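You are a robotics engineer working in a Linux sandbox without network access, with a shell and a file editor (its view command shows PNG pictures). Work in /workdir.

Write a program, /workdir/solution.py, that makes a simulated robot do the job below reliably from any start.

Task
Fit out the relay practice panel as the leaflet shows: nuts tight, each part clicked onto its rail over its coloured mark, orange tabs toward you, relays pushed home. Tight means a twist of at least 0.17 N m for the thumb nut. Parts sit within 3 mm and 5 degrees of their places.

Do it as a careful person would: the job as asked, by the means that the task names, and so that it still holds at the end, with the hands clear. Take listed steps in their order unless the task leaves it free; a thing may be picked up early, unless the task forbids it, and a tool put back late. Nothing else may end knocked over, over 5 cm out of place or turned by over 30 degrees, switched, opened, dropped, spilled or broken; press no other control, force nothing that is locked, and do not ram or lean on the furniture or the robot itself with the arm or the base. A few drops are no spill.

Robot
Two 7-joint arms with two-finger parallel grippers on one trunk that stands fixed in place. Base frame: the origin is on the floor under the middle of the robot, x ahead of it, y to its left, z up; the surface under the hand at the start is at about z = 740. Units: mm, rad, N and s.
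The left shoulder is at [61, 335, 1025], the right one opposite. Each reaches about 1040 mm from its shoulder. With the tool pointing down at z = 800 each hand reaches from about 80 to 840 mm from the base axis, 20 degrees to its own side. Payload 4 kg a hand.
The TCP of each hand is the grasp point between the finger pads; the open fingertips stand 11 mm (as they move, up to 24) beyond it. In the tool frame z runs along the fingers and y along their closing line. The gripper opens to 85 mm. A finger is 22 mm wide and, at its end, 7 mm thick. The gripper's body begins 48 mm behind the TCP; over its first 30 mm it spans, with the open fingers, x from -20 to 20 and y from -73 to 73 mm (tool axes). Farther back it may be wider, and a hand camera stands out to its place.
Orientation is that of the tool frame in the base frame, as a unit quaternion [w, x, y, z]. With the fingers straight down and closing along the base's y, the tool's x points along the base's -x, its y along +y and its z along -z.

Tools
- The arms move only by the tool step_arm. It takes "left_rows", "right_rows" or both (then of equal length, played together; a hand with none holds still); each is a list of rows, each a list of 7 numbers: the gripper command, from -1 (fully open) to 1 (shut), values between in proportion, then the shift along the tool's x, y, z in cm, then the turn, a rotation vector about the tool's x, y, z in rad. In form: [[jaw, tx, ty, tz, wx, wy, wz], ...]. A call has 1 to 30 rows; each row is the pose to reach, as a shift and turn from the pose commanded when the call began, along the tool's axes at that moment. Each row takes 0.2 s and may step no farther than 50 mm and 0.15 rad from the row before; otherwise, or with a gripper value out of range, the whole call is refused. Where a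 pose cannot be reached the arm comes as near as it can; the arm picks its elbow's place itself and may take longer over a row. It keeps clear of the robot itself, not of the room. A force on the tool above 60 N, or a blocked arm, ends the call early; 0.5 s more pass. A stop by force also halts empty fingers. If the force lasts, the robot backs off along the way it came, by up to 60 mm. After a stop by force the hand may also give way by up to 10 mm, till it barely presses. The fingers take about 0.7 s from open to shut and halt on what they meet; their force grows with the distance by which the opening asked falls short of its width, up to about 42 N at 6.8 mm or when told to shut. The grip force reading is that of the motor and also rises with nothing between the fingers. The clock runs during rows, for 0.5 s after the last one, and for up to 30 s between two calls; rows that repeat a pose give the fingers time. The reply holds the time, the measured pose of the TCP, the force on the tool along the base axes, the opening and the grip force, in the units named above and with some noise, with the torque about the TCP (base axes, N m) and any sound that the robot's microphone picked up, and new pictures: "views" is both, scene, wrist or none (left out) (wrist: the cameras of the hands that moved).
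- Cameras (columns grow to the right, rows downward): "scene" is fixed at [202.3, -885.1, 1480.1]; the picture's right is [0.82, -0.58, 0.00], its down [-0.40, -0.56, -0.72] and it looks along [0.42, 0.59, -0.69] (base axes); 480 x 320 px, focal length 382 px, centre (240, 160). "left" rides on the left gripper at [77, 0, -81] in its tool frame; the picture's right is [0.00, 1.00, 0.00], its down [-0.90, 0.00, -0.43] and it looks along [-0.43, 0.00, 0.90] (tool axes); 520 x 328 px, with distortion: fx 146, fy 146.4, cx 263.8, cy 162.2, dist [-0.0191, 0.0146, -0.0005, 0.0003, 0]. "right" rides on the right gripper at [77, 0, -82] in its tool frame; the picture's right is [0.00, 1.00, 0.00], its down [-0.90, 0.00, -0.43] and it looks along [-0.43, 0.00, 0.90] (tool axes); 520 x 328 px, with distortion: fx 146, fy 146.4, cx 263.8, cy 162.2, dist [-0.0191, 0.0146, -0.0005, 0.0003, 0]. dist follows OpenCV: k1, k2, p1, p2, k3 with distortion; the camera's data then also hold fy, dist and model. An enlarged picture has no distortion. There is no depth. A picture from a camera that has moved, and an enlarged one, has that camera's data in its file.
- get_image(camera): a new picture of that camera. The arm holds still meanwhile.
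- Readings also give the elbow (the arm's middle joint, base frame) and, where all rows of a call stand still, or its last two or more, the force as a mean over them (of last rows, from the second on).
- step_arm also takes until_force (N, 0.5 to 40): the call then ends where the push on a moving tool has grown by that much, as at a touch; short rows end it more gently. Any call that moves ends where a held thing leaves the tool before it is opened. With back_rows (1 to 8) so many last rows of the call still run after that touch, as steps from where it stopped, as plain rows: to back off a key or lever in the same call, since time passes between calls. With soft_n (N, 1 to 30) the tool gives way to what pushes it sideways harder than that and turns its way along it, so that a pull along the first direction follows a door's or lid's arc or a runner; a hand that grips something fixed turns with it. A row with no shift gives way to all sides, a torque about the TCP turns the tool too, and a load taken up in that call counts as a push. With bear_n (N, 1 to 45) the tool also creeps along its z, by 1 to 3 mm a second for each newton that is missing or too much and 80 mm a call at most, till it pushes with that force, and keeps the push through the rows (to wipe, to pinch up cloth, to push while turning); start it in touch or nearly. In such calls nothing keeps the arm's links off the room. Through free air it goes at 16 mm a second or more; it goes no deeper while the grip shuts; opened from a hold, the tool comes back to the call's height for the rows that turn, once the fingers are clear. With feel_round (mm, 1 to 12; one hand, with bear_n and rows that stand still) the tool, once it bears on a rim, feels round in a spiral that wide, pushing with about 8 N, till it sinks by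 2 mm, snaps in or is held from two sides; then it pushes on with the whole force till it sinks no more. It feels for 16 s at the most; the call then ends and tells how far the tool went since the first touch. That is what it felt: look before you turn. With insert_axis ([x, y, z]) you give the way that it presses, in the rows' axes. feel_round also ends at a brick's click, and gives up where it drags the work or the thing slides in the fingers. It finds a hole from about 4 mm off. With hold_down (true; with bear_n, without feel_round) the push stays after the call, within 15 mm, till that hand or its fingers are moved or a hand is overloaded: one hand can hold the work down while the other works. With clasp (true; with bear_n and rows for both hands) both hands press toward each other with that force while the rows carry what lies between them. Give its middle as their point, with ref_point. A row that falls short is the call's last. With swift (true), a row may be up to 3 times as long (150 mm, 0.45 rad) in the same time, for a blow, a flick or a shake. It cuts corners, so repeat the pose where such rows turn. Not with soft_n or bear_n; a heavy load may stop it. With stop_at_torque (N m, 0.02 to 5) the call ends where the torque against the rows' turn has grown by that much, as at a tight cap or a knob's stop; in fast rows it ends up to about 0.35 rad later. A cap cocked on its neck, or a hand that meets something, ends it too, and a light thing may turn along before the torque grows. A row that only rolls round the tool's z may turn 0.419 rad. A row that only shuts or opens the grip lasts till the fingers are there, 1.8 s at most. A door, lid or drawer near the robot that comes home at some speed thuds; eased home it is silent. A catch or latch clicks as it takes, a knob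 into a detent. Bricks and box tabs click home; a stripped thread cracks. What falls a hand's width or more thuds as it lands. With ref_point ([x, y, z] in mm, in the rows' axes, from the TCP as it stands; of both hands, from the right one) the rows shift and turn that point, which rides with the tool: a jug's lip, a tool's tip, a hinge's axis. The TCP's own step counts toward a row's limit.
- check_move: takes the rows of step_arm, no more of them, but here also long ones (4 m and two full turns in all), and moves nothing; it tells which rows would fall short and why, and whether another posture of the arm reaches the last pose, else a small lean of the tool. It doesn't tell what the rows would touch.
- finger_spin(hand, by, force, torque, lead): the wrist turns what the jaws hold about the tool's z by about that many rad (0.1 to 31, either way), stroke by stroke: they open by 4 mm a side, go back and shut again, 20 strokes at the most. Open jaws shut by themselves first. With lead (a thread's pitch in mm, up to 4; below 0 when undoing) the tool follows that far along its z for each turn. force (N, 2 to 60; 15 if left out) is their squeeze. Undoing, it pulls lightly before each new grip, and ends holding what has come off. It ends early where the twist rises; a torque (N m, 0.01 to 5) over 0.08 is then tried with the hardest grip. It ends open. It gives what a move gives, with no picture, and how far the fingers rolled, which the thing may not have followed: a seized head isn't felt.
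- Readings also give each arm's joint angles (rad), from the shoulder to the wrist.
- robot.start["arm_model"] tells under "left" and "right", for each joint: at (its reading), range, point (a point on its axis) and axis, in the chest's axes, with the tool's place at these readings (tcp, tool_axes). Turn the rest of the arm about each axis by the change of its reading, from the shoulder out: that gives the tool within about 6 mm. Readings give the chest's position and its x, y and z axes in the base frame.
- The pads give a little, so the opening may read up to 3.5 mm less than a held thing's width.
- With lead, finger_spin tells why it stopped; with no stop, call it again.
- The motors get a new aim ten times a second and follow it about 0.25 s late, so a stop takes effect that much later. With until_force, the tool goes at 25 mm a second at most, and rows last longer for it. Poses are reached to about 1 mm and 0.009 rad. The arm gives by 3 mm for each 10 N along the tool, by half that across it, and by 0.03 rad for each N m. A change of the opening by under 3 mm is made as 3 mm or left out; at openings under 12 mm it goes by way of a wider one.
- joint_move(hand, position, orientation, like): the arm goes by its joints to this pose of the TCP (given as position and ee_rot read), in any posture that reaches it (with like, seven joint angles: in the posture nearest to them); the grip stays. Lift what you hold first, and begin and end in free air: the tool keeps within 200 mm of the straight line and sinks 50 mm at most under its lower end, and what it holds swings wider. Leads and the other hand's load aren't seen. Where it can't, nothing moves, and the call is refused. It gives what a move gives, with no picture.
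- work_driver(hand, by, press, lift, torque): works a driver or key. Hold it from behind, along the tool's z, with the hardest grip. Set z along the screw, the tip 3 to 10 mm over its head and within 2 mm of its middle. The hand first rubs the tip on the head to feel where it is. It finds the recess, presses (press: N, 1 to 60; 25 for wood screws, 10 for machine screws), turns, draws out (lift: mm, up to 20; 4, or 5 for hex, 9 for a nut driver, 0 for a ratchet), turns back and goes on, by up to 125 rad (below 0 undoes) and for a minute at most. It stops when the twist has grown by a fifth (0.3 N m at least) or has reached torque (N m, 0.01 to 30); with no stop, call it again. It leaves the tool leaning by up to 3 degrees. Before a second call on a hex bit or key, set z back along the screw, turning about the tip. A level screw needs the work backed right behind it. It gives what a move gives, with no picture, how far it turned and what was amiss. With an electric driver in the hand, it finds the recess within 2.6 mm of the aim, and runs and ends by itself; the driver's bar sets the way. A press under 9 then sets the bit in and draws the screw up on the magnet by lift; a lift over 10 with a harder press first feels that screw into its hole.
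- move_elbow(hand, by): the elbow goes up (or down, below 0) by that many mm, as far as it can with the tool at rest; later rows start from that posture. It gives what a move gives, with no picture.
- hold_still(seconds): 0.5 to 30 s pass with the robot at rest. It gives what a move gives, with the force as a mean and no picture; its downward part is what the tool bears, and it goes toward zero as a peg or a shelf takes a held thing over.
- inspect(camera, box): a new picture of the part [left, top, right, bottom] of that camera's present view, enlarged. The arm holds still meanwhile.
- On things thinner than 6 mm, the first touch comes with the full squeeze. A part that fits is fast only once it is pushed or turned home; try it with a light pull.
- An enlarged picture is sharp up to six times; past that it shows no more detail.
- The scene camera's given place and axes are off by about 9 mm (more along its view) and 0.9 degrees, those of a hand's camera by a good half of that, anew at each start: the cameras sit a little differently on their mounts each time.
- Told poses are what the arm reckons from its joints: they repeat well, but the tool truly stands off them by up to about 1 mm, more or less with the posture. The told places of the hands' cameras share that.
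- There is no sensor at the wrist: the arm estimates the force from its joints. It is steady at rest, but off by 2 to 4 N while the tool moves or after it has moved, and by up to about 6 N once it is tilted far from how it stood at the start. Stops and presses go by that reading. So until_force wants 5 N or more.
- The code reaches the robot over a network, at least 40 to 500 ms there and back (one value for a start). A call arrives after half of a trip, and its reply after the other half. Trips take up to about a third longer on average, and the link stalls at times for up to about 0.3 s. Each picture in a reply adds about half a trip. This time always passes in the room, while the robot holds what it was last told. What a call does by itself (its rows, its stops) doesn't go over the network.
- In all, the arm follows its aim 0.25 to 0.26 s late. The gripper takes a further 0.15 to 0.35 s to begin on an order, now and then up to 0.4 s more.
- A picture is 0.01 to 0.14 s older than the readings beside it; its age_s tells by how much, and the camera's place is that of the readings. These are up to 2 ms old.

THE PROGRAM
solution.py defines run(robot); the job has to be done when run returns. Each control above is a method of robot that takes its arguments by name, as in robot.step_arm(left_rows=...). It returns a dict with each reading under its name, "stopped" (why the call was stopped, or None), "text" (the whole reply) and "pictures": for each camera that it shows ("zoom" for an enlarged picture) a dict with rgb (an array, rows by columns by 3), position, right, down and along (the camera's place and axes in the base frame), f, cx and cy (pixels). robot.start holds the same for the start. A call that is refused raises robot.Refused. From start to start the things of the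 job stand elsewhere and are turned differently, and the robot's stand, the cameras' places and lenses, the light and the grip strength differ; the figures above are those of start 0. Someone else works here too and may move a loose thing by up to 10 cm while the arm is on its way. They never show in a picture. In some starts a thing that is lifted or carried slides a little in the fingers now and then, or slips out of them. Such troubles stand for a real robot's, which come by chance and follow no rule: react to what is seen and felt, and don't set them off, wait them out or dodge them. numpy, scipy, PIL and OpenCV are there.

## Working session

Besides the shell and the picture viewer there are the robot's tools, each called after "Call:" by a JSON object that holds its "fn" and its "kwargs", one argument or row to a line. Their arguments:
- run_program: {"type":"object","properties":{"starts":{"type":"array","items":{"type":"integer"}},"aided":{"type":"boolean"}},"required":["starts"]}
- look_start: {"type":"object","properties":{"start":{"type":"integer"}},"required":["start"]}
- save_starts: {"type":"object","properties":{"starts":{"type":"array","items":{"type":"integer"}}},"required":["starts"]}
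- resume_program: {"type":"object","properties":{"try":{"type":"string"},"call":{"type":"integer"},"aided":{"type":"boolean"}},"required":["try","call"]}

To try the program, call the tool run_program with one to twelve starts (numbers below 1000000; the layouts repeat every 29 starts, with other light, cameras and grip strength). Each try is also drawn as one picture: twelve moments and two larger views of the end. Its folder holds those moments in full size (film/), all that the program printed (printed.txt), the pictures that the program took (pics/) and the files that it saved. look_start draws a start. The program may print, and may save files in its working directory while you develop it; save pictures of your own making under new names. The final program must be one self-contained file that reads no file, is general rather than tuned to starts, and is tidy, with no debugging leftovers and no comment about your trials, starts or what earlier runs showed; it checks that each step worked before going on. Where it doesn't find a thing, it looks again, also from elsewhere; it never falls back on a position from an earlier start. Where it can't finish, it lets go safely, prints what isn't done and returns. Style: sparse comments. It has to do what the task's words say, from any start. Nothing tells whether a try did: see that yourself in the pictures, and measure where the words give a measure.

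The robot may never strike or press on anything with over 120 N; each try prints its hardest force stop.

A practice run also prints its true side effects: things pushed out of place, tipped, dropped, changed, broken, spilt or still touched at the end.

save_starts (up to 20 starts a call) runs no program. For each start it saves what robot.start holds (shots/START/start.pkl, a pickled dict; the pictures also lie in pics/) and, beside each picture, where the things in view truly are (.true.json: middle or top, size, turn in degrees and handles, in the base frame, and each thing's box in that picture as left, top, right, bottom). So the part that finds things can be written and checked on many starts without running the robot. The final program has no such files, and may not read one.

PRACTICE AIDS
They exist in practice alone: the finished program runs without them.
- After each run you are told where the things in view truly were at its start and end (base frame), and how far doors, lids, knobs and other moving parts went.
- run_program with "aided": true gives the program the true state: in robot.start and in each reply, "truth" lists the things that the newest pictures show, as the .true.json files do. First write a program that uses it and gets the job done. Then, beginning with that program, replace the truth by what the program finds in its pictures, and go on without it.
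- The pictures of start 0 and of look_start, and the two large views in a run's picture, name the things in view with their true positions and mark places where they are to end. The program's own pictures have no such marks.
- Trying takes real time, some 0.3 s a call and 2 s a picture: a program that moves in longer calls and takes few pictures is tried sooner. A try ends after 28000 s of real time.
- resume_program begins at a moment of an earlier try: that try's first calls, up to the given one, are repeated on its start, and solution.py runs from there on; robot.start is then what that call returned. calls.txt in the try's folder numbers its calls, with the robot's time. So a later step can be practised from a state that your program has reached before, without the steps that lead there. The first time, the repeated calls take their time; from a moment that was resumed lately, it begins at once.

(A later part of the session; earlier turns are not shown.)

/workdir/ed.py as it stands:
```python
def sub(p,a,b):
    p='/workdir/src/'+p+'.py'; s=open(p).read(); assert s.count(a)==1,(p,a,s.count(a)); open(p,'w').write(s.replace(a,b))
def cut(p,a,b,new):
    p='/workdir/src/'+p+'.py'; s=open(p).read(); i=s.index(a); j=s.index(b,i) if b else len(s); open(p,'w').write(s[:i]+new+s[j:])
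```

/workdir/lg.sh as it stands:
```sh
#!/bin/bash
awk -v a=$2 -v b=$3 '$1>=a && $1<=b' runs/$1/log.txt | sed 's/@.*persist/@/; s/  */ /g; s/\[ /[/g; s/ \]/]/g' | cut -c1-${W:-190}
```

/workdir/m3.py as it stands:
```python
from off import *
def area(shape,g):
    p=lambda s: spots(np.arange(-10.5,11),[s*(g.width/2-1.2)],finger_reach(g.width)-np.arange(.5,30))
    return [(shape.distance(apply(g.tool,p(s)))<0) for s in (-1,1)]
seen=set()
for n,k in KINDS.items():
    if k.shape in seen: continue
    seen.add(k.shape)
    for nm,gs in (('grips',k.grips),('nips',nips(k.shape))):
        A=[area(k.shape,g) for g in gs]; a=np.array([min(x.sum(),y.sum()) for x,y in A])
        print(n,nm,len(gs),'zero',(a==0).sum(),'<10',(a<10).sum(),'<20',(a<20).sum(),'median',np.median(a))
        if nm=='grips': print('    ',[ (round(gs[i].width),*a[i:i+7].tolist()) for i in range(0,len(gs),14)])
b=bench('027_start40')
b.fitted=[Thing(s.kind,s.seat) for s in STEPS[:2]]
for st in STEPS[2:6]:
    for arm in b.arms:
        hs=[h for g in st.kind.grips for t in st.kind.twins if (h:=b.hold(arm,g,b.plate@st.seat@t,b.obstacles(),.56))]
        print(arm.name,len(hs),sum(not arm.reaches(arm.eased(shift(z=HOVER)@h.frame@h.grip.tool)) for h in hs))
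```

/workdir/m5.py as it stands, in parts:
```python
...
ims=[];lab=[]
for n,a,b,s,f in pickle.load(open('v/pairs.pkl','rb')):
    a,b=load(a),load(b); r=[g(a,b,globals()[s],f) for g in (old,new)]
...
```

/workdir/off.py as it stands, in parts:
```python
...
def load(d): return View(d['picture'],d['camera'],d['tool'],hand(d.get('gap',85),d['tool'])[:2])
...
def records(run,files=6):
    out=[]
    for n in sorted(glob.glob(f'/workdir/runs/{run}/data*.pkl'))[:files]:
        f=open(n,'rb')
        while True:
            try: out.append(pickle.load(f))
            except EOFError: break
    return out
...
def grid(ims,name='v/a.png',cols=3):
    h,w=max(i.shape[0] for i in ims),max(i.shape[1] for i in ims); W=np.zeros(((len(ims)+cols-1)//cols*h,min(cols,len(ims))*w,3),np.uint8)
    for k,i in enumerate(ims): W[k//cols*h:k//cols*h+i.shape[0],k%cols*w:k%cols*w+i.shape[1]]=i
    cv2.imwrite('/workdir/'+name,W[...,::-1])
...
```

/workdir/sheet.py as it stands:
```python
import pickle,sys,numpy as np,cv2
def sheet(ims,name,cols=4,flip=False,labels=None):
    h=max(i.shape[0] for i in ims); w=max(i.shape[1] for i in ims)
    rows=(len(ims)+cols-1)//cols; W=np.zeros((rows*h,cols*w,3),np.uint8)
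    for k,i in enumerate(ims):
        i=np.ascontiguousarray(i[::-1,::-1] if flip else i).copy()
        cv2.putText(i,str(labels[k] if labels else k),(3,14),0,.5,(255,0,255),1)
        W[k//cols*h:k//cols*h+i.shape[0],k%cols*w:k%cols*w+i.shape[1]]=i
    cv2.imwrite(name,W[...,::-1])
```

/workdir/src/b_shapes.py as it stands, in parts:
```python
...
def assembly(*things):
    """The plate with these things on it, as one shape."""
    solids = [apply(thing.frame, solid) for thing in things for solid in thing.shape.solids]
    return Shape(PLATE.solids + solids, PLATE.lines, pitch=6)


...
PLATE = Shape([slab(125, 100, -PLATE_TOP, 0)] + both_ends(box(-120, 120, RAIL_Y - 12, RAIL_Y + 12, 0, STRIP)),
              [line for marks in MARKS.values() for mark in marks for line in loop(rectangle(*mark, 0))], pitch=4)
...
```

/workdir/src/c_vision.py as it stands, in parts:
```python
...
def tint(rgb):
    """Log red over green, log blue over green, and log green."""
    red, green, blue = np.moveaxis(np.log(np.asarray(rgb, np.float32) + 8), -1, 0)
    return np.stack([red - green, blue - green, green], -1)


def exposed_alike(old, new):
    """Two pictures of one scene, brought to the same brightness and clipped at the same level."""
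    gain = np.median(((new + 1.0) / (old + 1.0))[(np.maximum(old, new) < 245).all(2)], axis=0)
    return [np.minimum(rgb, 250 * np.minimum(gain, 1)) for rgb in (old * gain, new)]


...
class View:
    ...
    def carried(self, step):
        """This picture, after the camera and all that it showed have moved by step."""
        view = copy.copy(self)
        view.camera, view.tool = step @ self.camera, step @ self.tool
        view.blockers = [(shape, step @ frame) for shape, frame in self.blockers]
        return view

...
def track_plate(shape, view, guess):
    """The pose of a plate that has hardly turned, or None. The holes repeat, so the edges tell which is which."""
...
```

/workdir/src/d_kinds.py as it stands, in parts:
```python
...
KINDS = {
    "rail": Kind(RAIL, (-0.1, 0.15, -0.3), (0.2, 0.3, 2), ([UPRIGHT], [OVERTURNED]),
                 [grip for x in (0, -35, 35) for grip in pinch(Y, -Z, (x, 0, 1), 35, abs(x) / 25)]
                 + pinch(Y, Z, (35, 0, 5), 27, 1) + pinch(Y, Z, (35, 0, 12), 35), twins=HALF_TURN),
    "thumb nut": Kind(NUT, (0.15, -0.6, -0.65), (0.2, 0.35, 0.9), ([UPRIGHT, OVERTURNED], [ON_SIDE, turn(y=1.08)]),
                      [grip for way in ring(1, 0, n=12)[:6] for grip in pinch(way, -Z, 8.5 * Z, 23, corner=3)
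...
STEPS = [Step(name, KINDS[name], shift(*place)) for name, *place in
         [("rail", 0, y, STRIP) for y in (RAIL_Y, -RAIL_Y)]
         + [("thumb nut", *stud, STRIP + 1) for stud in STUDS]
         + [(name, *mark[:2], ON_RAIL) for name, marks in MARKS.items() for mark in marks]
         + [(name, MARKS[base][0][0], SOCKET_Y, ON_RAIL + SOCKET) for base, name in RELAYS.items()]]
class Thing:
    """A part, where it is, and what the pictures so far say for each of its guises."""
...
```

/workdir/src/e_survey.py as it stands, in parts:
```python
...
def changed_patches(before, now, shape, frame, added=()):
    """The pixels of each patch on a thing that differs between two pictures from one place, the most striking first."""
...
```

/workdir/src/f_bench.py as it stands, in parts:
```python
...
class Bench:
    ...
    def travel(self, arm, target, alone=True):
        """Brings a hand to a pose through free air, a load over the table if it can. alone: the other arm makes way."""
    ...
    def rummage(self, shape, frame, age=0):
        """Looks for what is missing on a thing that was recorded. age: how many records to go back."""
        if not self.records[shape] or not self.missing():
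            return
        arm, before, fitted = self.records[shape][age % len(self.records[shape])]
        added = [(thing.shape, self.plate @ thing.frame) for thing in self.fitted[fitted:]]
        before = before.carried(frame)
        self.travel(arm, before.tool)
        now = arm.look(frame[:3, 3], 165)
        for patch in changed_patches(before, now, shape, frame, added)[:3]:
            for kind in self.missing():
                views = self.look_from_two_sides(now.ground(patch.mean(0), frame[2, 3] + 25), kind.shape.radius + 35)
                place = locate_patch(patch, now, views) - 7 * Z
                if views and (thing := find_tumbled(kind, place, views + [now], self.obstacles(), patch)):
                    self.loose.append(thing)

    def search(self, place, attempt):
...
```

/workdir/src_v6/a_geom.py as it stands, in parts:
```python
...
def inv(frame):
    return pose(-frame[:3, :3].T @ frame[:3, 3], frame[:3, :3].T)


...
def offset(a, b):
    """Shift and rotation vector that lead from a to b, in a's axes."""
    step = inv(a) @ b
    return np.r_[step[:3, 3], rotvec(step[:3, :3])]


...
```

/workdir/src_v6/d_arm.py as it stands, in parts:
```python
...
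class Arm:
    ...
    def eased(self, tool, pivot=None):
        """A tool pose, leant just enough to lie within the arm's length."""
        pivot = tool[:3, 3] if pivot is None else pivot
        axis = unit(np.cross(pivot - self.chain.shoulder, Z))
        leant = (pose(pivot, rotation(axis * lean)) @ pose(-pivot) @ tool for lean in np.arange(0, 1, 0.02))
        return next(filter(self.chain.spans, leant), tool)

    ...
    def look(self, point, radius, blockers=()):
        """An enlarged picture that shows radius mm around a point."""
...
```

View /workdir/v/a.png

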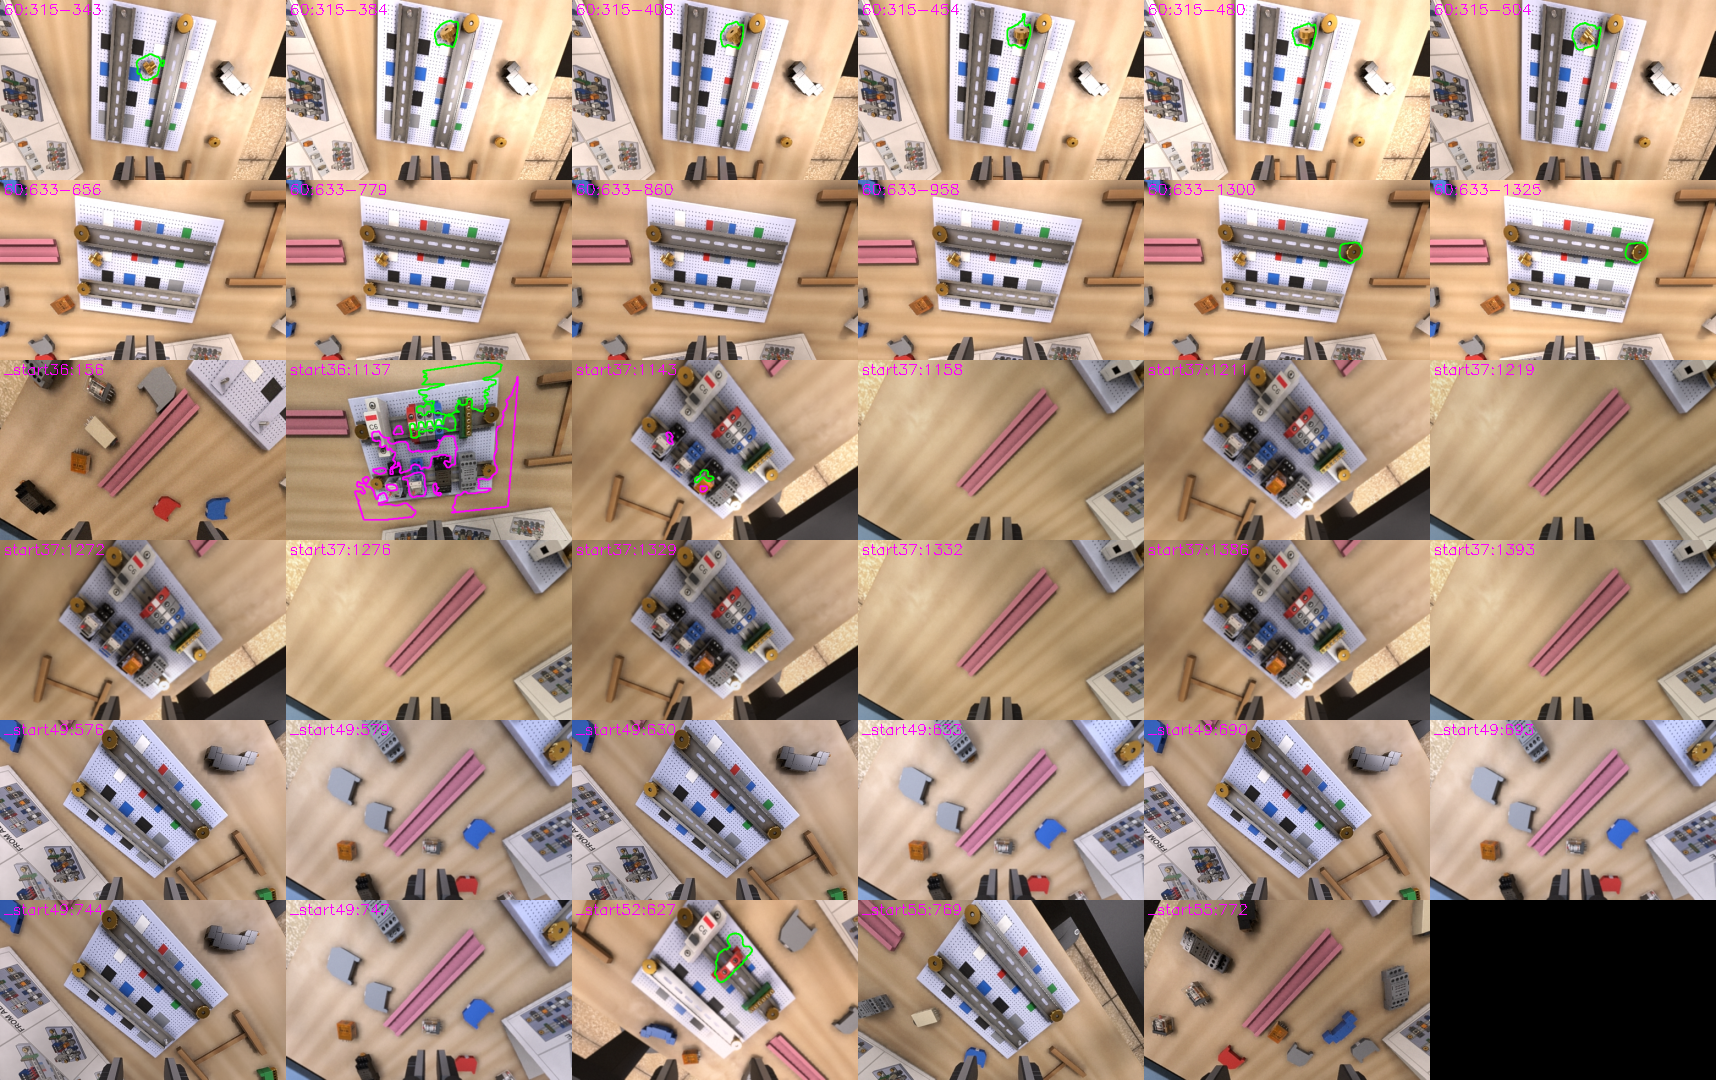

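```bash
cd /workdir && export OMP_NUM_THREADS=1 && python3 - <<'E'
from ed import *
sub('f_bench', '''        before = before.carried(frame)
        self.travel(arm, before.tool)
        now = arm.look(frame[:3, 3], 165)
''', '''        before = before.carried(frame)
        for _ in range(2 if shape is PLATE else 1):
            self.travel(arm, arm.eased(before.tool))
            now = arm.look(frame[:3, 3], 165)
            if shape is PLATE:
                was, seen = (track_plate(assembly(*self.fitted), view, frame) for view in (before, now))
                if was is not None and seen is not None:
                    before = before.carried(seen @ inv(was))
                    self.plate = frame = seen
''')
E
cat > m6.py <<'E'
from off import *
for n,a,b,s,f in pickle.load(open('v/pairs.pkl','rb')):
    if s!='PLATE': continue
    a,b=load(a),load(b); run=n.split(':')[0]
    if run=='60': fitted=[Thing(s.kind,s.seat) for s in STEPS[:3]]
    else:
        d=[d for t,d in records(run) if t=='bench' and d['calls']<int(n.split(':')[1])][-1]; fitted=[Thing(KINDS[k],x) for k,x in d['fitted']]
    was,seen=(track_plate(assembly(*fitted),v,f) for v in (a,b))
    if was is None or seen is None: print(n,was is None,seen is None); continue
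    print(n,offset(f,was)[[0,1,2,5]],offset(was,seen)[[0,1,2,5]],[len(p) for p in changed_patches(a.carried(seen@inv(was)),b,PLATE,seen)])
E
python3 m6.py; python3 m3.py | grep nips; python3 dry.py runs/027_start40 runs/028_start31 runs/028_start78
```

```text
60:315-343 [-0.  0.  0. -0.] [ 0.  0.  0. -0.] [1626]
60:315-384 [-0.  0.  0. -0.] [-0.  0. -0. -0.] [1595]
60:315-408 [-0.  0.  0. -0.] [ 0.  0.  0. -0.] [1566]
60:315-454 [-0.  0.  0. -0.] [ 0.  0.  0. -0.] [1652]
60:315-480 [-0.  0.  0. -0.] [ 0.  0. -0.  0.] [1477]
60:315-504 [-0.  0.  0. -0.] [ 0.  0.  0. -0.] [1983]
60:633-656 [-0.  0.  0.  0.] [ 0.  0. -0. -0.] []
60:633-779 [-0.  0.  0.  0.] [ 0.  0. -0. -0.] []
60:633-860 [-0.  0.  0.  0.] [ 0.  0. -0. -0.] []
60:633-958 [-0.  0.  0.  0.] [ 0. -0. -0. -0.] []
60:633-1300 [-0.  0.  0.  0.] [ 0.  0. -0. -0.] [1240]
60:633-1325 [-0.  0.  0.  0.] [-0.  0. -0. -0.] [1195]
024_start36:1137 [ 0.34  0.33 -0.16  0.  ] [-0.27 -0.69  0.28 -0.  ] [1436, 8360, 4198, 8744, 3693, 557, 249, 172, 187, 154]
024_start37:1143 [ 0.08 -0.1   0.1  -0.  ] [ 0.17 -0.07 -0.04  0.  ] [387, 189, 127]
024_start37:1211 [ 0.08 -0.1   0.1  -0.  ] [ 0.02 -0.04 -0.1   0.  ] []
024_start37:1272 [ 0.08 -0.1   0.1  -0.  ] [ 0.22 -0.16  0.01 -0.  ] []
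024_start37:1329 [ 0.08 -0.1   0.1  -0.  ] [-0.04  0.01 -0.01  0.  ] []
024_start37:1386 [ 0.08 -0.1   0.1  -0.  ] [ 0.1  -0.15  0.01  0.  ] []
024_start49:576 [-0.12  0.01 -0.6   0.  ] [0.09 0.13 0.   0.  ] []
024_start49:630 [-0.12  0.01 -0.6   0.  ] [-0.16 -0.11 -0.17  0.  ] []
024_start49:690 [-0.12  0.01 -0.6   0.  ] [-0.05 -0.2  -0.04  0.  ] []
024_start49:744 [-0.12  0.01 -0.6   0.  ] [ 0.02  0.09 -0.19  0.  ] []
027_start52:627 [ 0.29  0.05 -0.39  0.  ] [-0.12 -0.16  0.16  0.  ] [3263]
027_start55:769 [-0.02 -0.39 -0.35 -0.  ] [-0.13 -0.1  -0.17 -0.  ] []
rail nips 112 zero 8 <10 40 <20 88 median 11.0
thumb nut nips 392 zero 0 <10 0 <20 0 median 81.0
circuit breaker nips 400 zero 0 <10 0 <20 0 median 105.0
earth bar nips 272 zero 0 <10 0 <20 8 median 67.0
red block nips 264 zero 0 <10 0 <20 0 median 75.5
narrow black base nips 264 zero 0 <10 4 <20 12 median 113.5
wide black base nips 264 zero 0 <10 4 <20 12 median 113.5
clear relay nips 408 zero 136 <10 136 <20 136 median 55.0
amber relay nips 408 zero 136 <10 136 <20 136 median 55.0
timer nips 408 zero 136 <10 136 <20 136 median 55.0
start40 45s 3284 rows ra:l1 [slide 19/19 room 5] thnu:l2 thnu:r2 thnu:l2 cibr:l0 eaba:l4 rebl:r4 grbl:r5 blbl:r5 nablba:l3 blba:r3 wiblba:r0 grba:r2 clre:l3 clre:r4 amre:r5 ti:r9 [slide 8/8 room 19]
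start31 44s 3404 rows ra:l1 thnu:l2 cibr:l0 eaba:l4 rebl:r6 grbl:r4 grbl:r5 blbl:r4 nablba:l3 blba:r3 wiblba:r3 grba:l4 clre:l3 clre:r3 amre:r3 ti:r3 [slide 39/39 room 6]
start78 48s 3597 rows ra:l1 ra:r4 [slide 9/9 room 20] thnu:l4 thnu:l7 thnu:l2 cibr:l5 eaba:l3 rebl:r6 grbl:r4 grbl:r5 blbl:r6 nablba:l4 blba:r9 wiblba:r6 grba:r4 clre:r7 clre:r15 amre:r6 ti:r5 [slide 42/42 room 6]
```

```bash
cd /workdir && export OMP_NUM_THREADS=1 && cat > m7.py <<'E'
from off import *
for n,a,b,s,f in pickle.load(open('v/pairs.pkl','rb')):
    if n=='024_start36:1137':
        a,b=load(a),load(b); print(offset(a.camera,b.camera)); o,w=exposed_alike(a.rgb,b.rgb); grid([a.rgb,b.rgb,np.uint8(np.clip(128+300*(tint(w)-tint(o)),0,255))])
E
python3 m7.py; ./lg.sh 024_start36 1100 1175 | cut -c1-170 | head -40
```

```text
[ 1.42 -1.17  0.17 -0.   -0.    0.  ]
1110 2609 push False 5.5:4 5.4:9 5.4:14 5.3:19 5.2:24 5.2:29 5.2:34 5.1:39 5.0:44 4.0:46 1.2:45 -8.5:39 -8.4:0 side [1.5 0.] [-1. -0.6 -8.4 -1.5 0.8 0.]
1111 2609 held [-1.6 0.3 -12.5 -0. 1.3 0.] 0.67
1111 2609 SHIFTED False
1114 2614 PRESS ON TOP
1118 2620 touch [0.2 -0.7 -12.6 0.2 -0. -0.1] [-1.8 1.6 -1.]
1130 2638 push False 42.2:5 42.1:10 42.1:16 42.0:21 42.0:26 42.0:31 41.9:36 41.9:41 41.9:44 41.9:48 41.9:50 42.4:1 side [-6.7 5.2] [5.1 -0. 42.4 -1.7 1.2 -0.]
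1135 2646 stock: missing ['clear relay']
1137 2648 changes [11338, 1349, 4895, 8652, 4042, 202, 215, 215, 156]
1141 2653 tumbled clear relay [493.5 118.8 754.] -> None 5.2s
1145 2663 tumbled clear relay [627.1 55.9 823.] -> 0.62 [634.1 55.8 816.] [-0. 0. -1.] [-2.9 -7.5 -4.3 -4.2] 6.0s
1145 2663 pick clear relay [634.1 55.8 816.] left y[0 1 0] z[0. 0. 1.] w26 cost 12.00 room 17.22
1152 2681 take [0.4 0. -0.6 -0.1 0.1 -0.1] gap 28.10 F [-0.3 2.1 -0.6]
1155 2684 held [0.4 -0. 0. -0. -0. 0.] 0.62
1155 2684 GUISE CHANGED [-2.3 -2.6 -7.2 -10.]
1155 2684 SHIFTED False
1155 2684 seat left y[0 -1 0] z[-0. 0. -1.] w26
1158 2691 held [-0. -0.7 0. 0. -0. -0.] 0.40
1162 2697 held [-2.8 -0.3 3.8 -0. 2.8 -0.] 0.65
1162 2697 GUISE CHANGED [-0.9 -1. -14.9 -15.9]
1162 2697 SHIFTED False
1163 2700 seat left y[0 1 0] z[0.1 -0. -1.] w26
1166 2707 held [1.4 -0.3 -0. 0. -0. -0.] 0.61
1170 2712 held [0.1 0. 0. 0. 0. -0.] 0.70
1173 2717 touch [-0.2 -0.5 6. 0. -0.1 -0.] F [-0.3 1.6 -0.1]
```

View /workdir/v/a.png

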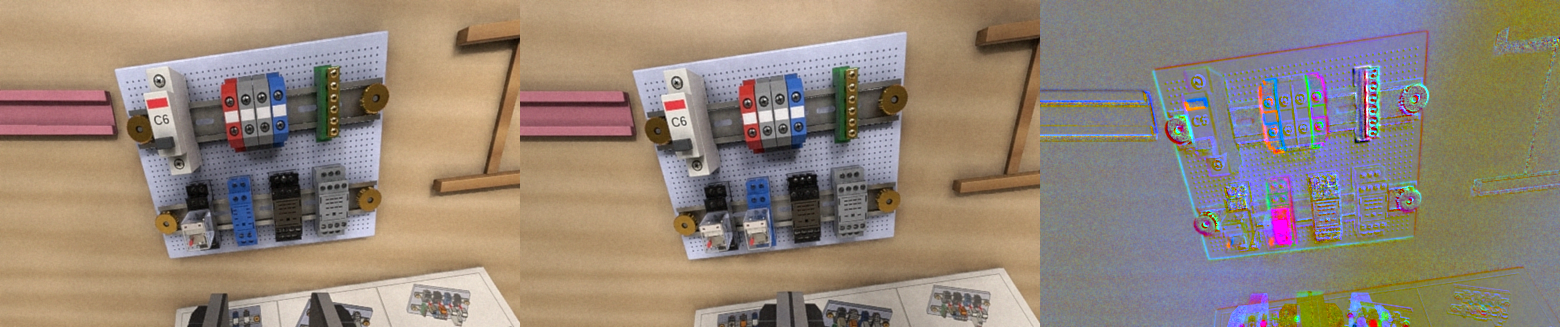

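```bash
cd /workdir && ls && cat mk.sh && ls src && wc -l src/* && ls runs | tail -25
```

```text
__pycache__
cal0.pkl
cl.py
dry.py
ed.py
g1.py
g10.py
g11.py
g12.py
g13.py
g14.py
g15.py
g16.py
g17.py
g18.py
g19.py
g2.py
g20.py
g21.py
g22.py
g3.py
g4.py
g5.py
g6.py
g7.py
g8.py
g9.py
h1.py
h10.py
h11.py
h12.py
h13.py
h2.py
h3.py
h4.py
h5.py
h6.py
h7.py
h8.py
h9.py
i1.py
i2.py
i3.py
i4.py
i5.py
i6.py
i7.py
i8.py
j1.py
j2.py
j3.py
j4.py
j5.py
j6.py
j7.py
j8.py
k1.py
k2.py
k3.py
k4.py
k5.py
k6.py
last.py
lg.sh
m1.py
m2.py
m3.py
m4.py
m5.py
m6.py
m7.py
mk.sh
off.py
pics
runs
seq.py
sheet.py
shots
solution.py
src
src_v1
src_v2
src_v3
src_v4
src_v5
src_v6
start0
tr.py
tr.sh
v
#!/bin/bash
cd /workdir; cat src/[a-h]_*.py "$@" > solution.py; python3 -m py_compile solution.py
a_geom.py
b_shapes.py
c_vision.py
d_arm.py
d_kinds.py
dev.py
e1.py
e_survey.py
f_bench.py
g_plan.py
h_work.py
kin.py
t_base.py
t_collect.py
t_drop.py
t_e1.py
t_e2.py
t_e3.py
t_e4.py
t_e5.py
t_e6.py
t_log.py
t_run.py
t_s1.py
t_torque.py
   101 src/a_geom.py
   211 src/b_shapes.py
   343 src/c_vision.py
   219 src/d_arm.py
   213 src/d_kinds.py
    60 src/dev.py
    30 src/e1.py
   246 src/e_survey.py
   259 src/f_bench.py
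   195 src/g_plan.py
   411 src/h_work.py
    38 src/kin.py
    89 src/t_base.py
    26 src/t_collect.py
    31 src/t_drop.py
    25 src/t_e1.py
    32 src/t_e2.py
    20 src/t_e3.py
     9 src/t_e4.py
    32 src/t_e5.py
    40 src/t_e6.py
   131 src/t_log.py
     6 src/t_run.py
     6 src/t_s1.py
    17 src/t_torque.py
  2790 total
030_start65
030_start68
030_start72
031_start107
031_start59
031_start60
031_start69
031_start70
031_start71
031_start73
031_start74
031_start95
031_start96
cal0.pkl
cal1.pkl
cal13.pkl
cal2.pkl
cal20.pkl
cal26.pkl
cal6.pkl
cal9.pkl
nuts_a.pkl
nuts_b.pkl
nuts_side.pkl
parts0.pkl
```

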